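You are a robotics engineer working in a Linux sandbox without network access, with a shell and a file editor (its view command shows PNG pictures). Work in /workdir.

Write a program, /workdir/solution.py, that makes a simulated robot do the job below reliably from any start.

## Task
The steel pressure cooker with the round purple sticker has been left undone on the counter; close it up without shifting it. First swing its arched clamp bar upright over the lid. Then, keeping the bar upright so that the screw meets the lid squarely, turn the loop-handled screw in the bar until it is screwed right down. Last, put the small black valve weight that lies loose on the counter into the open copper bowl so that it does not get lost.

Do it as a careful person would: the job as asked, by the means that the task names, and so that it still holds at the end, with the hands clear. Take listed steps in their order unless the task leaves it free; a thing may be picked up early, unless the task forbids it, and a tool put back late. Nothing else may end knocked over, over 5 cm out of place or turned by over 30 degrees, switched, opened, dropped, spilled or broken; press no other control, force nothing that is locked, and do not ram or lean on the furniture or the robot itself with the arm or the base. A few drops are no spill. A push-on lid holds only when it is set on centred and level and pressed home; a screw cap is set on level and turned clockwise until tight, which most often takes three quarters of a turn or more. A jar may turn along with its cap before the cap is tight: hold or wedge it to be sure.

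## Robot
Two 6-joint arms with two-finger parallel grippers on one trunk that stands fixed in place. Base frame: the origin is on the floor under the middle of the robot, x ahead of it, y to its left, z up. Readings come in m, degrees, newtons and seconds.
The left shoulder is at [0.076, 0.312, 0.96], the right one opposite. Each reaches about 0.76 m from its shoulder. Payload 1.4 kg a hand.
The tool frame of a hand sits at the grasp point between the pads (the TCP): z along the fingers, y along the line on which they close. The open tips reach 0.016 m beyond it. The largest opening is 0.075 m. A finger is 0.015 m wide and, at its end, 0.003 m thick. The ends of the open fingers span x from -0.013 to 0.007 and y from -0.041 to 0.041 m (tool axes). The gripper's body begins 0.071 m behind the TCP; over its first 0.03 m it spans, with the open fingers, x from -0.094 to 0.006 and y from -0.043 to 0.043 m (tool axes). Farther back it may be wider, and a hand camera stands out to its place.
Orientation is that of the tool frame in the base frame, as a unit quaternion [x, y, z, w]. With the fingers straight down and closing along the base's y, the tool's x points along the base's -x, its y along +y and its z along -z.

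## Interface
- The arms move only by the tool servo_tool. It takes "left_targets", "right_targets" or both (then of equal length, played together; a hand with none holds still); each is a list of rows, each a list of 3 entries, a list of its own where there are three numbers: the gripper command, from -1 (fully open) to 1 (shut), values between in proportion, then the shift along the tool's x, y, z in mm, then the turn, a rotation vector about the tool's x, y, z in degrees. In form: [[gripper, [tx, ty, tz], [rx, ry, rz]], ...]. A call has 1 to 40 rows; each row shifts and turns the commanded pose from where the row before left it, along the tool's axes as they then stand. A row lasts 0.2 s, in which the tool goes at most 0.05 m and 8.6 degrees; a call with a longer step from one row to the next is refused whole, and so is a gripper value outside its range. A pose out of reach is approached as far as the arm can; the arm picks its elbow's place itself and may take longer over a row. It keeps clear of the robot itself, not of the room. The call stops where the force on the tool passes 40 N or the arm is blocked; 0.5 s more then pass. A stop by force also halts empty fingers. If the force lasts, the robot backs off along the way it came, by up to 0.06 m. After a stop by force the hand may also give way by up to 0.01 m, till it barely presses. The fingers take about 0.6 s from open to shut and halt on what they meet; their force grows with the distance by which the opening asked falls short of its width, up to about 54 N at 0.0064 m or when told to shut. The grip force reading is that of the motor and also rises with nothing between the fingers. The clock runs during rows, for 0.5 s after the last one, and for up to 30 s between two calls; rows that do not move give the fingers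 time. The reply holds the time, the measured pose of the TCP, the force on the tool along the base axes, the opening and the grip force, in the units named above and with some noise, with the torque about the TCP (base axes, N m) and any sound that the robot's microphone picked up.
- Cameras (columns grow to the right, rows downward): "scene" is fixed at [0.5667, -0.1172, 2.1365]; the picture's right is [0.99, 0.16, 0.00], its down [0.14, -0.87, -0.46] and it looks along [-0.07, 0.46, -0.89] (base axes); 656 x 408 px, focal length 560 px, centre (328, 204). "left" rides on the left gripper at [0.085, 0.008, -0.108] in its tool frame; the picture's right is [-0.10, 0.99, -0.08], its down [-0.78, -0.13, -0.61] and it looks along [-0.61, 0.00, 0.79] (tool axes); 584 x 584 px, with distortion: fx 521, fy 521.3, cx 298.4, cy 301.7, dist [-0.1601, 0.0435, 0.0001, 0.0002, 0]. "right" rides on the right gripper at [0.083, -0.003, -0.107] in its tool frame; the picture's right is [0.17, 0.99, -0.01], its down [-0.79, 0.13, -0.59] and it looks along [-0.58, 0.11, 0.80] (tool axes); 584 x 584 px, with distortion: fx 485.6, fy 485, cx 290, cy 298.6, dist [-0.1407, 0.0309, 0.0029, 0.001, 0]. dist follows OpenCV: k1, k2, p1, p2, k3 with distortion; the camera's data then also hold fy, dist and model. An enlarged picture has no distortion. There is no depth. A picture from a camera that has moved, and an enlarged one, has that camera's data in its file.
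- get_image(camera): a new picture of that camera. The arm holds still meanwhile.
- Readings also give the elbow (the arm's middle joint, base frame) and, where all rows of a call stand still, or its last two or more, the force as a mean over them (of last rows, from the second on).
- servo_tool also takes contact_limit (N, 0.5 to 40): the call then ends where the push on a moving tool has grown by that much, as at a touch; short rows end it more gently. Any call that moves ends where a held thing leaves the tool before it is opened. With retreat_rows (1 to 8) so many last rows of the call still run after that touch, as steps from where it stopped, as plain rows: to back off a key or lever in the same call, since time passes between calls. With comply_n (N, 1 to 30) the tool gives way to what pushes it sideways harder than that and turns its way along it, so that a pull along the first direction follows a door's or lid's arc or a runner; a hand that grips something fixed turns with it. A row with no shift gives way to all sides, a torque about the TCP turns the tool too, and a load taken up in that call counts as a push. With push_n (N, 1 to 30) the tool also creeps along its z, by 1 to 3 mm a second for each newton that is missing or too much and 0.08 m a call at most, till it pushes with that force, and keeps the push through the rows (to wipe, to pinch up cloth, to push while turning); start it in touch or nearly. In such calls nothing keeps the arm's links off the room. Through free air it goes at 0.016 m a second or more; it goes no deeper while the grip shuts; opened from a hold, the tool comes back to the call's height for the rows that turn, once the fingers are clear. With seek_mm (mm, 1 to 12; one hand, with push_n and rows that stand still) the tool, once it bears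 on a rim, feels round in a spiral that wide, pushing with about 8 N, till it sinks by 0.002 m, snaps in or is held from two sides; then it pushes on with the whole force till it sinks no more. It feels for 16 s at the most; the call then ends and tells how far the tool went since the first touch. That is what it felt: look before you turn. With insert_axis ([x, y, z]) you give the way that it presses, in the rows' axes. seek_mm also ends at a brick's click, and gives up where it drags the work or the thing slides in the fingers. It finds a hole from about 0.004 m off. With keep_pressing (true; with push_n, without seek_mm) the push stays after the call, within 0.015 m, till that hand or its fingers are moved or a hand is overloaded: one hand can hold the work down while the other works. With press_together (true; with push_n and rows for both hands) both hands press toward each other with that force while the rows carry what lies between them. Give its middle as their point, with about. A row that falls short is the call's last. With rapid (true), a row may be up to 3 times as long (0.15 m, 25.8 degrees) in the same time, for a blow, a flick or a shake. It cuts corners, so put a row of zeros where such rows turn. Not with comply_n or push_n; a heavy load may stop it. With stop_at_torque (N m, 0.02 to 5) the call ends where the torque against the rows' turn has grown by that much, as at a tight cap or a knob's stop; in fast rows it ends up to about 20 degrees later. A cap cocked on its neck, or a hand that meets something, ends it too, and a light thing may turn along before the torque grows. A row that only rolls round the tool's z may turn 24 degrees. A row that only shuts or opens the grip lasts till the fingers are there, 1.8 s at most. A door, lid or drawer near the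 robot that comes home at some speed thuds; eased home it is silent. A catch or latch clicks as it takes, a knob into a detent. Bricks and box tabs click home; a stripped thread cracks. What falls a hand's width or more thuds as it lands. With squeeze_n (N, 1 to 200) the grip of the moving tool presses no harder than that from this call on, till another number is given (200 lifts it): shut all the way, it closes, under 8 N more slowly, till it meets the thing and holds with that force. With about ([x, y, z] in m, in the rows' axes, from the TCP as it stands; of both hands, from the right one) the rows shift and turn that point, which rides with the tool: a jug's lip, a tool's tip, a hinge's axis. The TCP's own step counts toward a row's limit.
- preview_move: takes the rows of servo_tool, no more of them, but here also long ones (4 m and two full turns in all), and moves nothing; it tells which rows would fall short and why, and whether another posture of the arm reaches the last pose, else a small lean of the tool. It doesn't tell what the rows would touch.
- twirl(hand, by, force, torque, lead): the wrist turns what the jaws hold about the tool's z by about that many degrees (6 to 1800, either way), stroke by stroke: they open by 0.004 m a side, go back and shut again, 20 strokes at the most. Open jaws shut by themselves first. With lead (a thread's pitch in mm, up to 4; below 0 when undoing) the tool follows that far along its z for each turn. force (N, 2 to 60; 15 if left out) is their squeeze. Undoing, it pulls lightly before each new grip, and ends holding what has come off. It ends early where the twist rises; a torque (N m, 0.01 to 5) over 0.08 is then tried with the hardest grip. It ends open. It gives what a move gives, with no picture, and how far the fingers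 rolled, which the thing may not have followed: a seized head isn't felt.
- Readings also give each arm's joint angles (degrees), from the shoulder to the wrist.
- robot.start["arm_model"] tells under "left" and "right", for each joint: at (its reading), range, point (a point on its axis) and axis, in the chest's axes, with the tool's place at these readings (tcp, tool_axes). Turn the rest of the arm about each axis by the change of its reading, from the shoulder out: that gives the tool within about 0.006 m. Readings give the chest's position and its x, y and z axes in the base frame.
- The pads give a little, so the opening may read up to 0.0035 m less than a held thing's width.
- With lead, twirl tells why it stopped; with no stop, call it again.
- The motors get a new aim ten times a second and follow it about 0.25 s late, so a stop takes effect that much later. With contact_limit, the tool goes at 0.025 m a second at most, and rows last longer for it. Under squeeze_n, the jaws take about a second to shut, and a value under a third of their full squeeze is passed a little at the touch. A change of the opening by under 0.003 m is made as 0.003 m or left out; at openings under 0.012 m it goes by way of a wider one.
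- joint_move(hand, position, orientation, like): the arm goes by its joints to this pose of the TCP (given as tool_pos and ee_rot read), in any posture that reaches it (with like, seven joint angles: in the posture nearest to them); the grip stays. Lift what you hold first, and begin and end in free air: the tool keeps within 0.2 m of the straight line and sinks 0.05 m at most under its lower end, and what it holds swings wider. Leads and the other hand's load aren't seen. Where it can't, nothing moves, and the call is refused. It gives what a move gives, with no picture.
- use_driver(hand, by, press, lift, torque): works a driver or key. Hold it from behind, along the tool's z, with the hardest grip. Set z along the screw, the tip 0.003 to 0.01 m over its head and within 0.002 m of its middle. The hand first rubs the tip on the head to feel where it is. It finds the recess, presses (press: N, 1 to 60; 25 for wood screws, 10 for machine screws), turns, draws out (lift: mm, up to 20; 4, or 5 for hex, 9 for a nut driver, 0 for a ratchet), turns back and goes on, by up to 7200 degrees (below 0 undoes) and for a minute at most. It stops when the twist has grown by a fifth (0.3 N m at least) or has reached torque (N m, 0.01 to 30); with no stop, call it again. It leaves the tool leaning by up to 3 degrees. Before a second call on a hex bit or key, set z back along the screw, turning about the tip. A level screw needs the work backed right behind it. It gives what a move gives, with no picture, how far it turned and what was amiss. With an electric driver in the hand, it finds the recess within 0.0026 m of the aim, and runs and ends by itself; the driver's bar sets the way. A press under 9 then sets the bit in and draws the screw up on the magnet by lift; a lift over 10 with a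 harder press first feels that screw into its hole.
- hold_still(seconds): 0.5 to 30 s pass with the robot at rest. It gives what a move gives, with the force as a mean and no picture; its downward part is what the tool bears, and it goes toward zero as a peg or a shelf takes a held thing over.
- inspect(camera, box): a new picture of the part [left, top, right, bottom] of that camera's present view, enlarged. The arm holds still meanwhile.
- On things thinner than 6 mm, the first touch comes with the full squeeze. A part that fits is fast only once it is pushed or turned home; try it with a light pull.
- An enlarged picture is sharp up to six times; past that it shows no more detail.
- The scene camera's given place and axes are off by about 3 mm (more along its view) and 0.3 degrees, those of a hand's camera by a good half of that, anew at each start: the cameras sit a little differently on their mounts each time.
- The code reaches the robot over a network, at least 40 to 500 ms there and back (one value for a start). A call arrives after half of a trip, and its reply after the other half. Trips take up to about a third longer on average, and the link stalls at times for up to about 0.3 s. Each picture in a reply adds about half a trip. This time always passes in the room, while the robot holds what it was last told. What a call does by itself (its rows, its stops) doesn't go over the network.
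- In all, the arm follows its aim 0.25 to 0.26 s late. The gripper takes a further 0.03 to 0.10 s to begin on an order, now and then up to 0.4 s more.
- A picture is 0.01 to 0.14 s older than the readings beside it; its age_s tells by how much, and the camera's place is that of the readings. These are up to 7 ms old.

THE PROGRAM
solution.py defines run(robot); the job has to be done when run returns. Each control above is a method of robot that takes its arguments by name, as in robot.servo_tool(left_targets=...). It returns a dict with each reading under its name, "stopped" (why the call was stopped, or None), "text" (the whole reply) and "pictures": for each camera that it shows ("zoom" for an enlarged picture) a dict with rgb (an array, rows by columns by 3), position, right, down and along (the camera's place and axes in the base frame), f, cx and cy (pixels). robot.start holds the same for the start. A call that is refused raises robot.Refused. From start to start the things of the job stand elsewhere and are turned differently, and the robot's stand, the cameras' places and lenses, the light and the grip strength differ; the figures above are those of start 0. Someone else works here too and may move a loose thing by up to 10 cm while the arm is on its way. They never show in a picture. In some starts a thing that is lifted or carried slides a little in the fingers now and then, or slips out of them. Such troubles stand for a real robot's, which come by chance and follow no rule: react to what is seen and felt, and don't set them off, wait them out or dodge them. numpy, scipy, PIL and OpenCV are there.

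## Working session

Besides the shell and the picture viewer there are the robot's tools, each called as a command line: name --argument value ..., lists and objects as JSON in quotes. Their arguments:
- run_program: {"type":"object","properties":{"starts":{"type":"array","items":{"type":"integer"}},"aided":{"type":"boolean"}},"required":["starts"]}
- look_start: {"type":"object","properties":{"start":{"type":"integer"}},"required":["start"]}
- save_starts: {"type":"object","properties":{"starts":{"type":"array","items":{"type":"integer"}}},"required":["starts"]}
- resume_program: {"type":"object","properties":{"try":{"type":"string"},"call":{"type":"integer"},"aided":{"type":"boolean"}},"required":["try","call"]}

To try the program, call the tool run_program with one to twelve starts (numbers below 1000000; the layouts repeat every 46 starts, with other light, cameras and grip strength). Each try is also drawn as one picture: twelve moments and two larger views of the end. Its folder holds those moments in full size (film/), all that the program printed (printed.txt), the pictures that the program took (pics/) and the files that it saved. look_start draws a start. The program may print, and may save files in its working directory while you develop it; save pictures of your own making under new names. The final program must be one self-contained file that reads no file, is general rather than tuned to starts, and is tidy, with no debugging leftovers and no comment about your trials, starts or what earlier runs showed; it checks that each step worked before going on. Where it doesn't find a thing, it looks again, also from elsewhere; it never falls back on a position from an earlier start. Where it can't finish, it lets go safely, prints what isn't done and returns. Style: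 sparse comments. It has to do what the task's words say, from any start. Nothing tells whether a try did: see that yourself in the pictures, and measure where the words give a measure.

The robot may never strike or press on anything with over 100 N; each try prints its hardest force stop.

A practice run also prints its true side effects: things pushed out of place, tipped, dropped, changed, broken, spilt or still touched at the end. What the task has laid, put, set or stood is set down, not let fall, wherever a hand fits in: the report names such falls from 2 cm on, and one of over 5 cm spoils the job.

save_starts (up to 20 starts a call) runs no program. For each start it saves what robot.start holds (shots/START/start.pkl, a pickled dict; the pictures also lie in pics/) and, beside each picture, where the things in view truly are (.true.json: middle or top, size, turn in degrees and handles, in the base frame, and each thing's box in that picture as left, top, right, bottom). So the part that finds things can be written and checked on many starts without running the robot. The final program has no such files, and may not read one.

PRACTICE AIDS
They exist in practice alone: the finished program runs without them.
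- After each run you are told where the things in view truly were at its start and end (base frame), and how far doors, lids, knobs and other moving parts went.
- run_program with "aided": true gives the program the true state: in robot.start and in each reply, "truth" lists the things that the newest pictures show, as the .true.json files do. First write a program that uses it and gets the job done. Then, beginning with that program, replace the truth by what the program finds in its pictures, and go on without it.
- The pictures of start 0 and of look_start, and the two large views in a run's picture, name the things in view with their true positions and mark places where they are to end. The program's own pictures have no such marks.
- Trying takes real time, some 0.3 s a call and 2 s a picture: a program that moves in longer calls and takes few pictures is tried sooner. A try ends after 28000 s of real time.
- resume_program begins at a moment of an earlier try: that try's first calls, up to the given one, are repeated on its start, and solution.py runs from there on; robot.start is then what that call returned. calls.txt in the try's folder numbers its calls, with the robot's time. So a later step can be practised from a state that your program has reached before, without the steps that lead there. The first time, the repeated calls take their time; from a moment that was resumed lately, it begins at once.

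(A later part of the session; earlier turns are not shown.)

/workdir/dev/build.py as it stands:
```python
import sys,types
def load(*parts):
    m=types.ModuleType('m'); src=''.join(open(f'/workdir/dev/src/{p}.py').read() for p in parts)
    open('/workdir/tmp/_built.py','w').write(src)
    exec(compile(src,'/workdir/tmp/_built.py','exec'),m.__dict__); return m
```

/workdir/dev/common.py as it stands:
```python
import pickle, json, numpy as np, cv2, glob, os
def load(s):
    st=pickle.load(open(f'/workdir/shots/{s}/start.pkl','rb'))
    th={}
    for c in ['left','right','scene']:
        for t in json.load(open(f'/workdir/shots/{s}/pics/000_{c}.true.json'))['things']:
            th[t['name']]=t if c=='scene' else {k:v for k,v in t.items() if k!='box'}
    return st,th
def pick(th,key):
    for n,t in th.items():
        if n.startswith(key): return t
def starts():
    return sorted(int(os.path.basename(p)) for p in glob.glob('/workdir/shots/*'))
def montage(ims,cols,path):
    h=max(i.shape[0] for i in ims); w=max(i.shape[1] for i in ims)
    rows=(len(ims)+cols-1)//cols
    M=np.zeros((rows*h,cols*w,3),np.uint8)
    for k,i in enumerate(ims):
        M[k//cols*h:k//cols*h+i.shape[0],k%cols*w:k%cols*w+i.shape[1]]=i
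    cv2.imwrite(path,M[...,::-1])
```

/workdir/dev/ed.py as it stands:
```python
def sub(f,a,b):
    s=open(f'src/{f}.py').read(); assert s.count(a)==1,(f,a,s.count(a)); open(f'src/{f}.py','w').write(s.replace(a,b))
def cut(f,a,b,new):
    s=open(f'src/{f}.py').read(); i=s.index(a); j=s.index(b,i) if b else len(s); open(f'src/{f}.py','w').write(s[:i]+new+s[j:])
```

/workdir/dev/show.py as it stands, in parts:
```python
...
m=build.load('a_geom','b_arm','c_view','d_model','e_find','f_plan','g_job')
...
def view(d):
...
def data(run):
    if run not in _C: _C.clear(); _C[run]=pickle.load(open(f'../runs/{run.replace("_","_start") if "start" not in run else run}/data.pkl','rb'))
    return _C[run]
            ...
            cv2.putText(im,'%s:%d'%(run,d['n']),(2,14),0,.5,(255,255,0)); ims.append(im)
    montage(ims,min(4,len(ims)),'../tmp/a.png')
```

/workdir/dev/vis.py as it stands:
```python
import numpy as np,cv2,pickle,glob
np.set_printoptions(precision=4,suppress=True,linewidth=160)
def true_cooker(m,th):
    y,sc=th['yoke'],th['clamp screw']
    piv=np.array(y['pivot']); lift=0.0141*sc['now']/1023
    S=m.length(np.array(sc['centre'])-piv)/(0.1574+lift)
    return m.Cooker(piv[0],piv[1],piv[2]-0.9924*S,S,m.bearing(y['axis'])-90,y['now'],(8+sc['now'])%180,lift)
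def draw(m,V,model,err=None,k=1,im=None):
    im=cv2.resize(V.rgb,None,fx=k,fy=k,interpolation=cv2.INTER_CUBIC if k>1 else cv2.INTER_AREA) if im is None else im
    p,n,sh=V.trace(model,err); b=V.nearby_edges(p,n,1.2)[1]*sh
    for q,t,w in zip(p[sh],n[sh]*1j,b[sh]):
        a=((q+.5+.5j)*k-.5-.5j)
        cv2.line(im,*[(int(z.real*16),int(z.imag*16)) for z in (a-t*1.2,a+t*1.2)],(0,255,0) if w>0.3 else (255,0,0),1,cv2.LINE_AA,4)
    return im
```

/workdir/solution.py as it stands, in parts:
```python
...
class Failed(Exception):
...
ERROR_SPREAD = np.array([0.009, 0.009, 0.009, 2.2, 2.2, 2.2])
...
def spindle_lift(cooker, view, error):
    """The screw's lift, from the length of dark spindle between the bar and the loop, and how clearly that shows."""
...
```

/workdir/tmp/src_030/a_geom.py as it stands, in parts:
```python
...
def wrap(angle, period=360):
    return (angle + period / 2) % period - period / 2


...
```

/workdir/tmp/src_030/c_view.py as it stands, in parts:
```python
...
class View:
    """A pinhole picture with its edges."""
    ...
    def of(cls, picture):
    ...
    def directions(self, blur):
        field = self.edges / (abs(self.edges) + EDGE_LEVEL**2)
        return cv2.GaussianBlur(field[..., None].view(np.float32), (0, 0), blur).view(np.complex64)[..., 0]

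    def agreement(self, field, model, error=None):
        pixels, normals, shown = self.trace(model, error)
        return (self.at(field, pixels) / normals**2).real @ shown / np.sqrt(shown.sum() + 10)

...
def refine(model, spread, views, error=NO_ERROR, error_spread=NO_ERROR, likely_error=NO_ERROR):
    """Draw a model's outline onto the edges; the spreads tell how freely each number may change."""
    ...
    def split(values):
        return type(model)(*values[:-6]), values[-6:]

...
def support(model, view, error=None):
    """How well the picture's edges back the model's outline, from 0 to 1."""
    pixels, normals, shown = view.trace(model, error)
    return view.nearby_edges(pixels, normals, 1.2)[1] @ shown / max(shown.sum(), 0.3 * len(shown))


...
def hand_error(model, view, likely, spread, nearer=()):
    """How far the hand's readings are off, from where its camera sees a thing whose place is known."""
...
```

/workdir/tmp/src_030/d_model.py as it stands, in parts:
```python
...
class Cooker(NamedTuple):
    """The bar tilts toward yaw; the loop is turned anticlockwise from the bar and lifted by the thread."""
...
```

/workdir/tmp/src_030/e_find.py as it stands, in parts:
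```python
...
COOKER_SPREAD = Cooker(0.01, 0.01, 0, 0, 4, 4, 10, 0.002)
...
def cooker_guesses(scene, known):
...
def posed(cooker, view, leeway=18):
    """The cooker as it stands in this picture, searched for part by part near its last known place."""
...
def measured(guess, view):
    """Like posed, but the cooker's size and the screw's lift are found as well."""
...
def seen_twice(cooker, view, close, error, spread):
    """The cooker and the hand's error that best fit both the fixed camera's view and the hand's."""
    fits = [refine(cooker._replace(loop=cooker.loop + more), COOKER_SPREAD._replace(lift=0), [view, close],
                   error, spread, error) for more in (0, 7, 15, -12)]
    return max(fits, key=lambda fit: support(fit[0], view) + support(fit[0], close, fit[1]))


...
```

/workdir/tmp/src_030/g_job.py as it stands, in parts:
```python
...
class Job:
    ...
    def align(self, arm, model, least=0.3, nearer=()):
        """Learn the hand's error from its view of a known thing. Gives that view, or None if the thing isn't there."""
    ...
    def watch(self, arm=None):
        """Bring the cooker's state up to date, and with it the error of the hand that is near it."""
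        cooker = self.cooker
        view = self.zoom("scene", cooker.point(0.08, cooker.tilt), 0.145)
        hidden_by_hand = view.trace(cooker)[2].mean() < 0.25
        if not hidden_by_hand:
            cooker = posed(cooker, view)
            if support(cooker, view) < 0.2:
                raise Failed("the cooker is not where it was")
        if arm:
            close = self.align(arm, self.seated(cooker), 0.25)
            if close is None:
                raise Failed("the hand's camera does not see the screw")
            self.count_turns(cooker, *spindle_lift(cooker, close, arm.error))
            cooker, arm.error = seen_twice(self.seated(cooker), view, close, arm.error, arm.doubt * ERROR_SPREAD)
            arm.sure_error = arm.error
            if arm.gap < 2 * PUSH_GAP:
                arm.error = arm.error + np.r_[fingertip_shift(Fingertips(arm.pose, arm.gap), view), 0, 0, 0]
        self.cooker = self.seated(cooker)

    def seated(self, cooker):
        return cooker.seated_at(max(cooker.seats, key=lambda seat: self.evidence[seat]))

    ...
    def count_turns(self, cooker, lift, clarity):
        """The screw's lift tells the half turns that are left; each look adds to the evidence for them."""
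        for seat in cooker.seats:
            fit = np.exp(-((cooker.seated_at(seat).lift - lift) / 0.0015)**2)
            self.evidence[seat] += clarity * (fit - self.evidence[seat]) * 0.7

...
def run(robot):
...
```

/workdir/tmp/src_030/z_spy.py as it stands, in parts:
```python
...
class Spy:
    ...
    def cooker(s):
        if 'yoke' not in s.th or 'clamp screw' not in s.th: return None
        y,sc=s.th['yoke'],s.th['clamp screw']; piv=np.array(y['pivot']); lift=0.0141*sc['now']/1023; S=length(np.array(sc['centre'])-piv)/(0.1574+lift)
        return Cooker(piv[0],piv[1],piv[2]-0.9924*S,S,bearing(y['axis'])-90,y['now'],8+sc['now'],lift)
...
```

View /workdir/tmp/a.png

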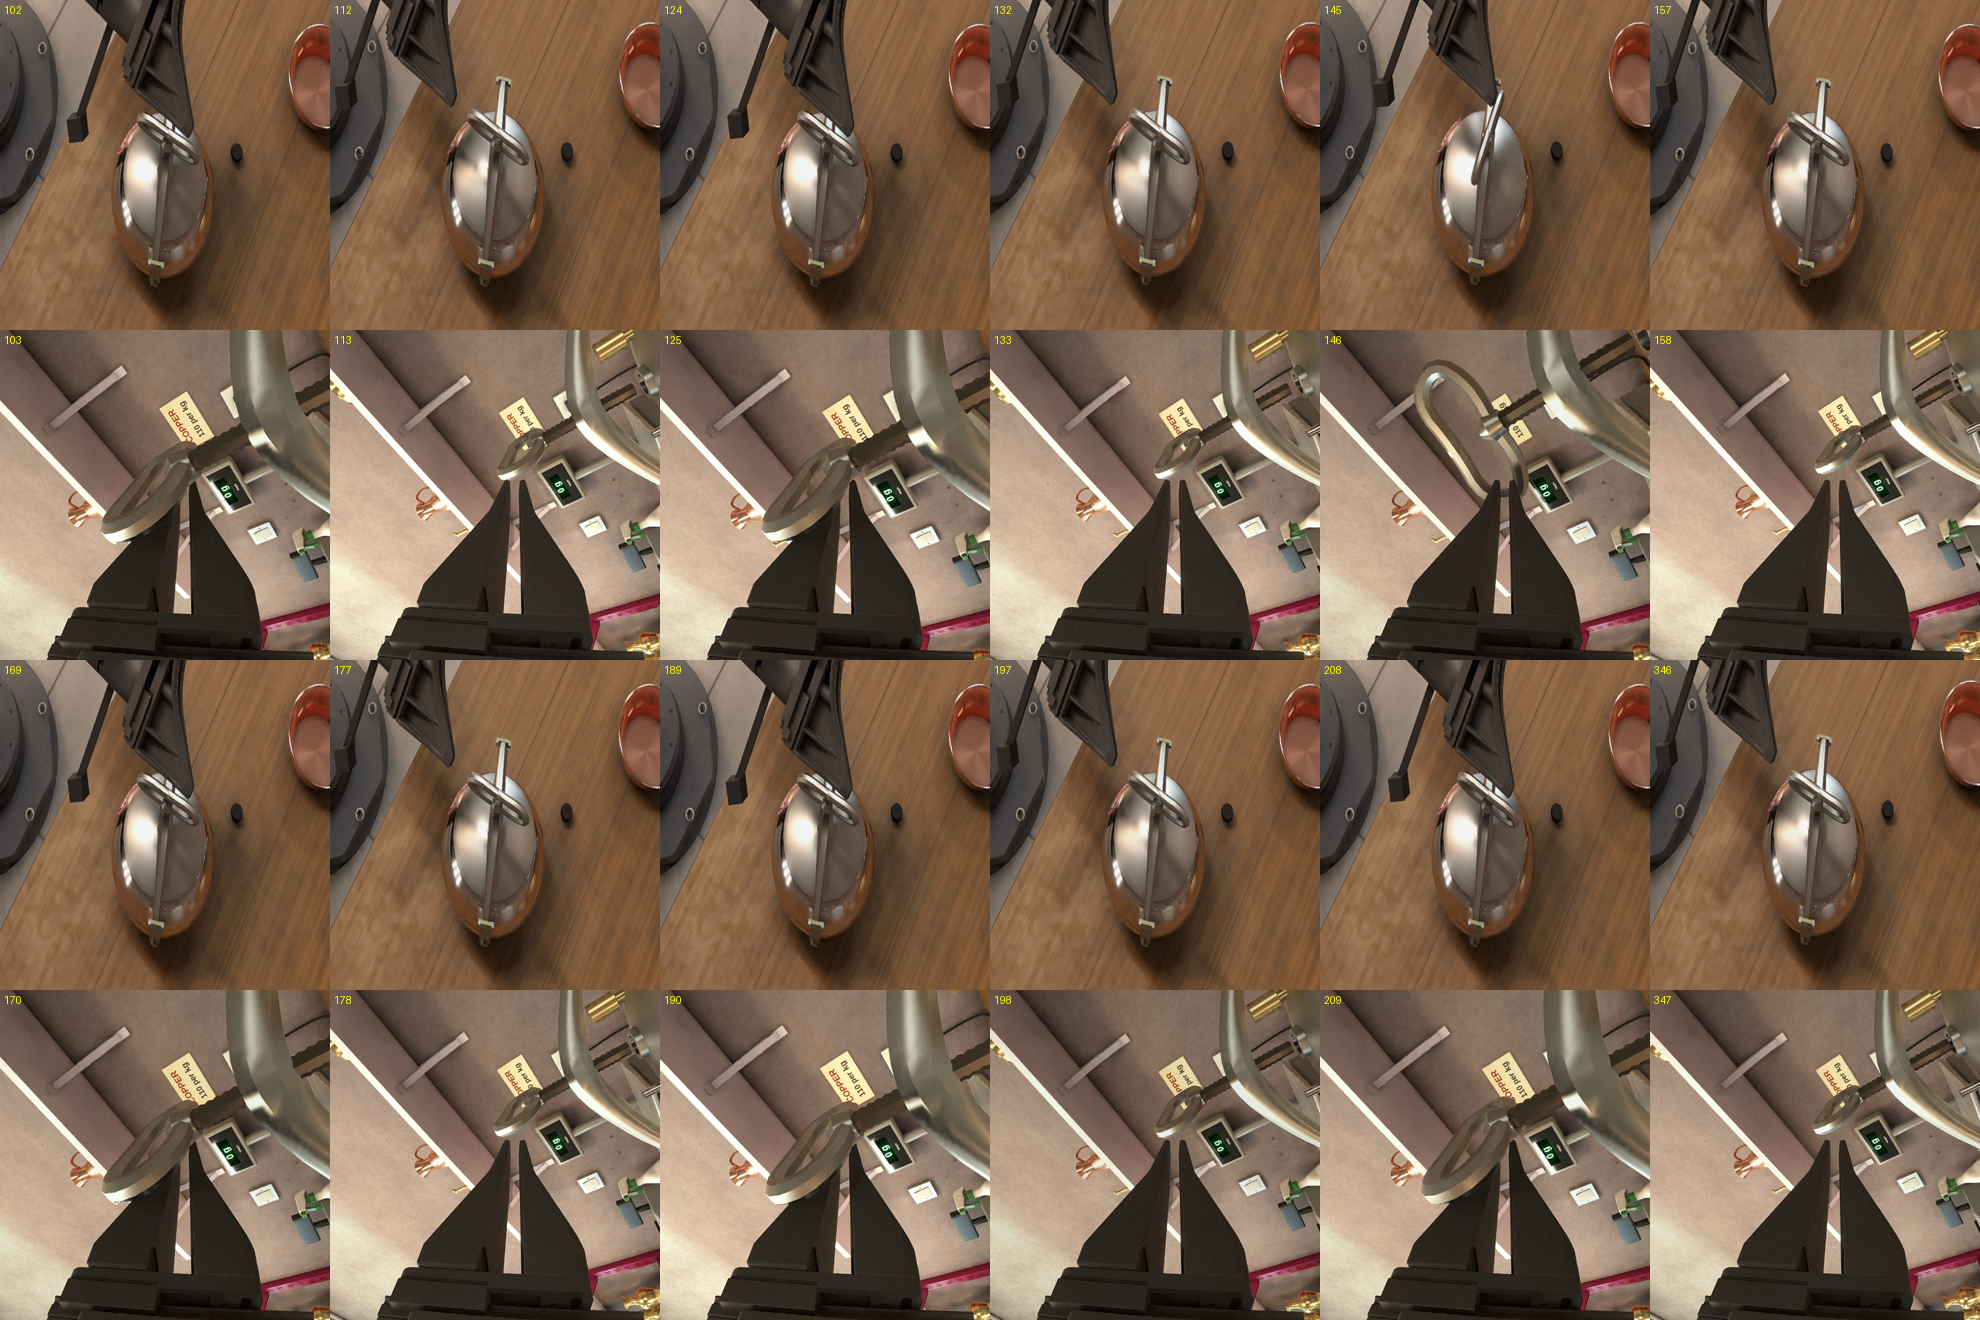

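```bash
cd /workdir/dev; export OMP_NUM_THREADS=1 OPENBLAS_NUM_THREADS=1; cat > plain.py <<'E'
from show import *
import json
from PIL import Image
def pic(run,n):
    f=glob.glob(f'../runs/{run.replace("_","_start")}/pics/{n:03d}_*.png')[0]
    return dict(json.load(open(f[:-3]+'json')),rgb=np.array(Image.open(f).convert('RGB')))
def pv(run,n): return m.View.of(pic(run,n))
def grid(ims,k):
    ims=list(ims)+[np.zeros_like(ims[0])]*(-len(ims)%k)
    Image.fromarray(np.vstack([np.hstack(ims[i:i+k]) for i in range(0,len(ims),k)])).save('../tmp/a.png')
E
ls ../runs/030_start1014/pics | grep png | sort -n | head -32 | tr '\n' ' '; cat > t69.py <<'E'
from plain import *
R='030_1014'
g=next(m.cooker_guesses(pv(R,1),None)); c=m.measured(g,pv(R,2)); print(np.round(c,3))
c=c._replace(tilt=0,loop=73,lift=0.0034); ims=[]
for n in (112,132,157,169,177,346):
    V=pv(R,n); a=m.posed(c,V); b=m.refine(a._replace(loop=73),m.COOKER_SPREAD,[V])[0]; s=m.refine(a._replace(loop=8),m.COOKER_SPREAD,[V])[0]
    print(n,np.round(a,3),'%.2f true-ish %.2f (%.0f) along %.2f (%.0f)'%(m.support(a,V),m.support(b,V),b.loop,m.support(s,V),s.loop))
    ims.append(draw(m,V,a,None,2)[100:750,400:950])
grid(ims,3)
E
python3 t69.py
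```

```text
000_left.png 000_right.png 000_scene.png 001_scene.png 002_zoom.png 010_scene.png 011_zoom.png 012_scene.png 013_zoom.png 017_zoom.png 018_left.png 023_left.png 025_left.png 029_zoom.png 032_zoom.png 034_zoom.png 037_zoom.png 039_zoom.png 042_zoom.png 044_zoom.png 052_zoom.png 056_zoom.png 057_left.png 060_zoom.png 062_left.png 074_zoom.png 075_left.png 089_zoom.png 090_left.png 102_zoom.png 103_left.png 112_zoom.png [  0.684   0.038   0.      0.961 211.661  70.405 130.677   0.014]
112 [  0.682   0.038   0.      0.961 211.093  -0.174  72.699   0.003] 0.57 true-ish 0.57 (73) along 0.49 (3)
132 [  0.682   0.038   0.      0.961 211.106  -0.143  72.595   0.003] 0.57 true-ish 0.57 (73) along 0.48 (3)
157 [  0.682   0.038   0.      0.961 211.14   -0.006  74.39    0.002] 0.56 true-ish 0.57 (74) along 0.53 (1)
169 [  0.682   0.038   0.      0.961 211.525   0.06   73.817   0.003] 0.48 true-ish 0.48 (74) along 0.30 (5)
177 [  0.682   0.038   0.      0.961 211.148  -0.009  74.314   0.002] 0.56 true-ish 0.57 (75) along 0.54 (1)
346 [  0.683   0.037   0.      0.961 211.218   0.132  74.507   0.002] 0.56 true-ish 0.55 (75) along 0.55 (1)
```

View /workdir/tmp/a.png

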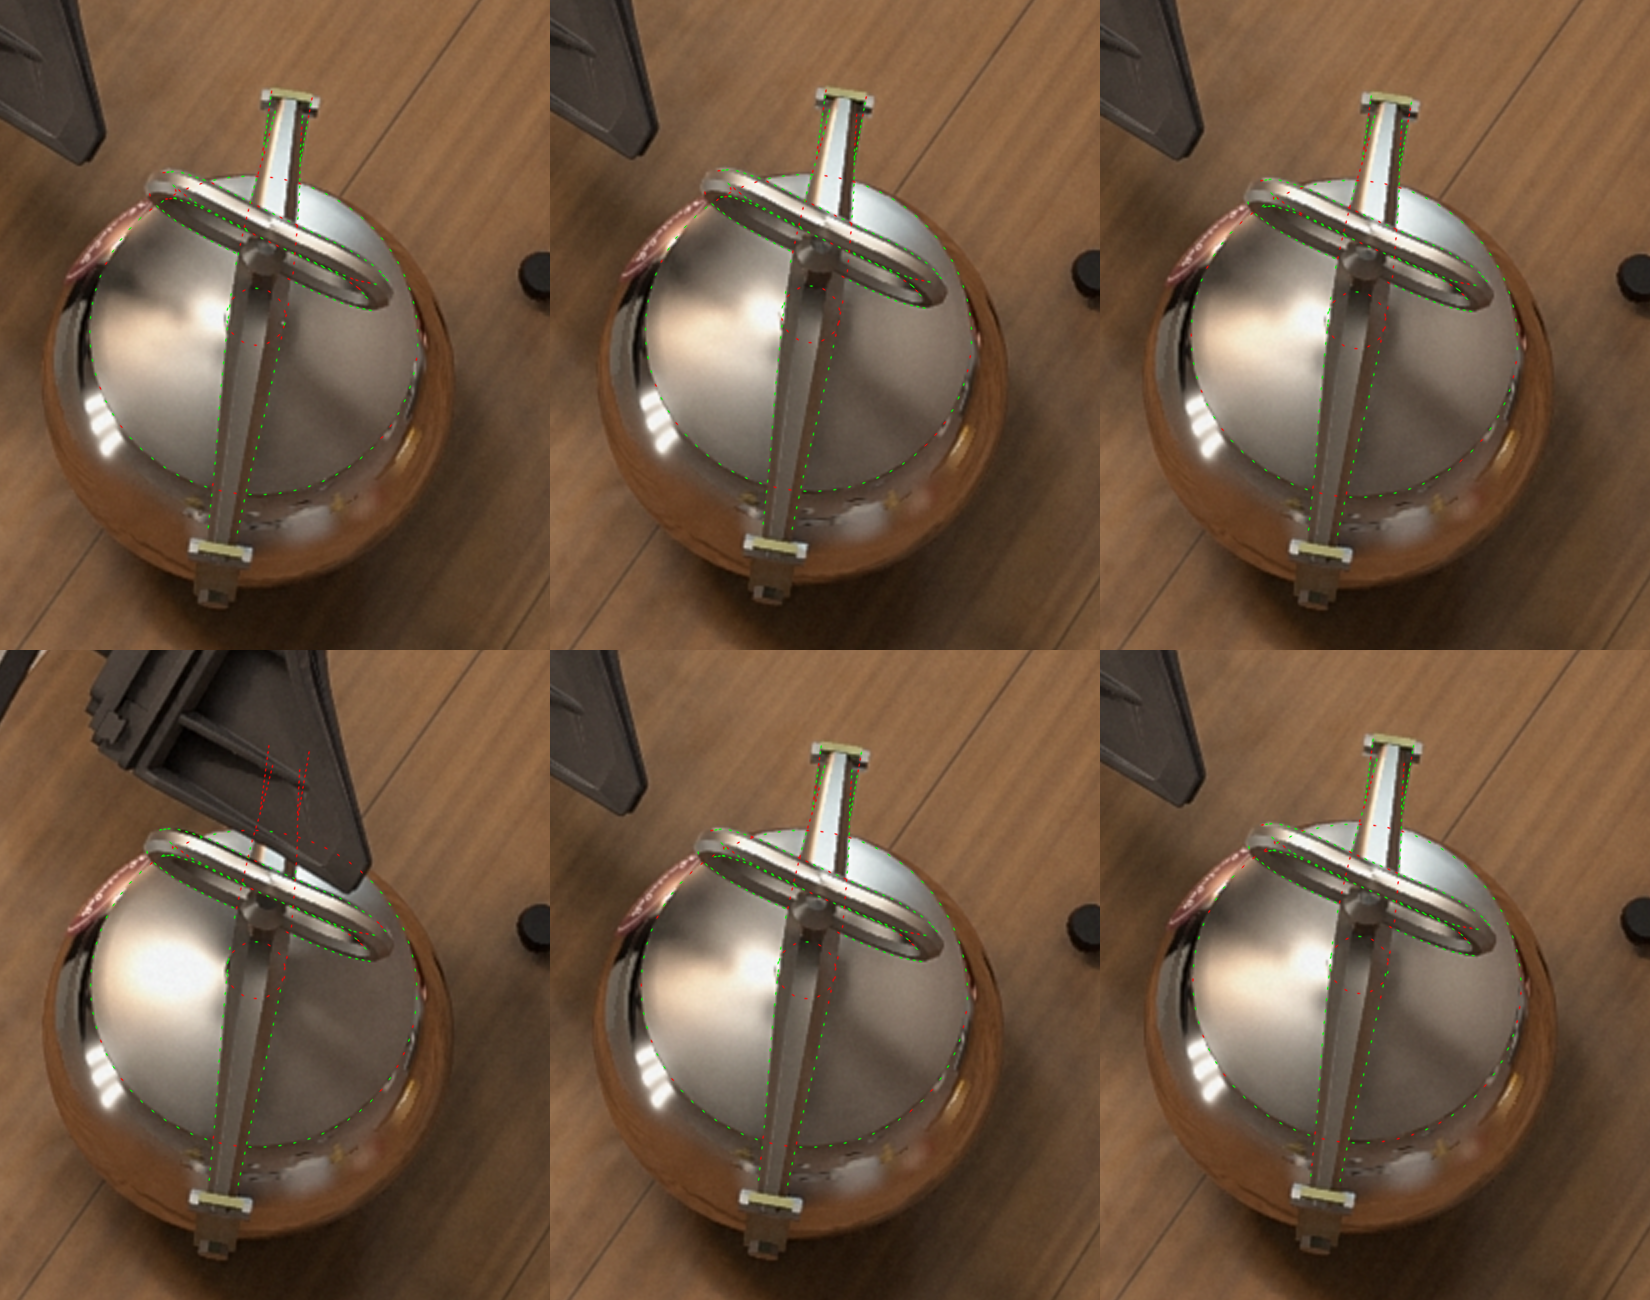

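```bash
cd /workdir/dev; export OMP_NUM_THREADS=1 OPENBLAS_NUM_THREADS=1; python3 - <<'E'
from ed import *
sub('e_find','''    fits = [refine(cooker._replace(loop=cooker.loop + more), COOKER_SPREAD._replace(lift=0), [view, close],
                   error, spread, error) for more in (0, 7, 15, -12)]
''','''    def turned(more):
        return cooker._replace(loop=cooker.loop + more)

    field, close_field = view.directions(2), close.directions(2)
    elsewhere = max((turned(more) for more in range(-90, 90, 3) if abs(more) > 15),
                    key=lambda model: view.agreement(field, model) + close.agreement(close_field, model, error))
    fits = [refine(model, COOKER_SPREAD._replace(lift=0), [view, close], error, spread, error)
            for model in (*map(turned, (0, 7, 15, -12)), elsewhere)]
''')
E
cat > t70.py <<'E'
from show import *
from multiprocessing import Pool
import random
def work(run):
    D=data(run); out=[]
    I=[i for i,d in enumerate(D) if d['name'] in m.SIDES and 'after' in d and 'model' in d and 'turn_screw' in d['tag']]
    for i in I:
        d=D[i]; V,H=view(D[i-1]),view(d); tc=true_cooker(m,d['truth']); c=m.Cooker(*d['model'][1]); old=m.Cooker(*d['after'])
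        new,e=m.seen_twice(c,V,H,d['result'],.4*m.ERROR_SPREAD)
        row=[run,d['n'],m.wrap(old.loop-tc.loop,180),m.wrap(new.loop-tc.loop,180),np.nan,np.nan]
        if abs(m.wrap(tc.loop-2,180))>25 and i%3==0:
            w=c._replace(loop=c.loop+m.wrap(2-c.loop,180)); e0,doubt,_=d['arms'][d['name']]
            e=m.hand_error(w,H,e0,doubt*m.ERROR_SPREAD); row[5]=m.support(w,H,e)
            row[4]=m.wrap(m.seen_twice(w,V,H,e,.4*m.ERROR_SPREAD)[0].loop-tc.loop,180)
        out.append(row)
    return out
if __name__=='__main__':
    runs=[p.split('/')[2] for p in sorted(glob.glob('../runs/02[256]*/data.pkl'))]
    R=sum(Pool(2).map(work,runs,1),[]); A=np.array([r[2:] for r in R])
    print(len(R),(~np.isnan(A[:,2])).sum(),np.nanpercentile(abs(A),[0,5,50,90,99,100],axis=0))
    for r in R:
        if abs(r[2]-r[3])>6 or abs(r[4])>12: print(r[:2],np.round(r[2:],2))
E
time python3 t70.py
```

```text
558 95 [[ 0.0002  0.0002  0.001   0.1537]
 [ 0.0193  0.0192  0.0178  0.1883]
 [ 0.2944  0.2941  0.2662  0.3456]
 [ 0.9923  0.9923  0.8036  0.4363]
 [ 3.7004  3.4724  1.7509  0.4984]
 [72.6689  8.6615  4.1663  0.5717]]
['022_start31', 175] [-9.45  1.89   nan   nan]
['022_start77', 48] [53.46  3.7    nan   nan]
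['025_start56', 64] [-1.14  8.66   nan   nan]
['026_start70', 47] [72.67  8.26   nan   nan]
['026_start78', 152] [-56.81  -4.21  -4.17   0.32]
real	4m5.411s
user	7m59.278s
sys	0m3.465s
```

```bash
cd /workdir/dev; export OMP_NUM_THREADS=1 OPENBLAS_NUM_THREADS=1; python3 - <<'E'
from ed import *
cut('g_job','''            close = self.align(arm, self.seated(cooker), 0''','''            arm.sure_error = arm.error
''','''            close = self.align(arm, self.seated(cooker), 0)
            self.count_turns(cooker, *spindle_lift(cooker, close, arm.error))
            cooker, arm.error = seen_twice(self.seated(cooker), view, close, arm.error, arm.doubt * ERROR_SPREAD)
            if support(cooker, close, arm.error) < 0.25:
                arm.error = arm.sure_error
                raise Failed("the hand's camera does not see the screw")
''')
E
grep -n -A24 "def watch" src/g_job.py; cat > t71.py <<'E'
from show import *
from multiprocessing import Pool
def work(run):
    D=data(run); out=[]
    for i,d in enumerate(D):
        if d['name'] in m.SIDES and 'after' in d and 'model' in d:
            H=view(d); c=m.Cooker(*d['model'][1]); s0=m.support(c,H,d['result'])
            if s0<.38 or 'swing' in d['tag']:
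                new,e=m.seen_twice(c,view(D[i-1]),H,d['result'],.4*m.ERROR_SPREAD)
                out.append((round(m.support(new,H,e),2),round(s0,2),round(m.wrap(new.loop-true_cooker(m,d['truth']).loop,180)),run,d['n'],d['tag'][13:18]))
    return out
if __name__=='__main__':
    R=sorted(sum(Pool(2).map(work,[p.split('/')[2] for p in sorted(glob.glob('../runs/02[256]*/data.pkl'))],1),[]))
    print(len(R))
    for r in R[:6]+[r for r in R if abs(r[2])>5]: print(*r)
E
python3 t71.py; ./mk.sh final; awk 'length>120' ../solution.py
```

```text
113:    def watch(self, arm=None):
114-        """Bring the cooker's state up to date, and with it the error of the hand that is near it."""
115-        cooker = self.cooker
116-        view = self.zoom("scene", cooker.point(0.08, cooker.tilt), 0.145)
117-        hidden_by_hand = view.trace(cooker)[2].mean() < 0.25
118-        if not hidden_by_hand:
119-            cooker = posed(cooker, view)
120-            if support(cooker, view) < 0.2:
121-                raise Failed("the cooker is not where it was")
122-        if arm:
123-            close = self.align(arm, self.seated(cooker), 0)
124-            self.count_turns(cooker, *spindle_lift(cooker, close, arm.error))
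125-            cooker, arm.error = seen_twice(self.seated(cooker), view, close, arm.error, arm.doubt * ERROR_SPREAD)
126-            if support(cooker, close, arm.error) < 0.25:
127-                arm.error = arm.sure_error
128-                raise Failed("the hand's camera does not see the screw")
129-            arm.sure_error = arm.error
130-            if arm.gap < 2 * PUSH_GAP:
131-                arm.error = arm.error + np.r_[fingertip_shift(Fingertips(arm.pose, arm.gap), view), 0, 0, 0]
132-        self.cooker = self.seated(cooker)
133-
134-    def seated(self, cooker):
135-        return cooker.seated_at(max(cooker.seats, key=lambda seat: self.evidence[seat]))
136-
137-    def likely_seats(self, earlier=()):
35
0.42 0.39 0 026_start76 15 swing
0.42 0.42 0 022_start65 14 swing
0.43 0.42 0 026_start70 14 swing
0.45 0.29 2 026_start71 102 swing
0.48 0.47 1 026_start91 15 swing
0.5 0.5 0 022_start97 14 swing
0.52 0.35 8 026_start70 47 turn_
1510 ../solution.py
```

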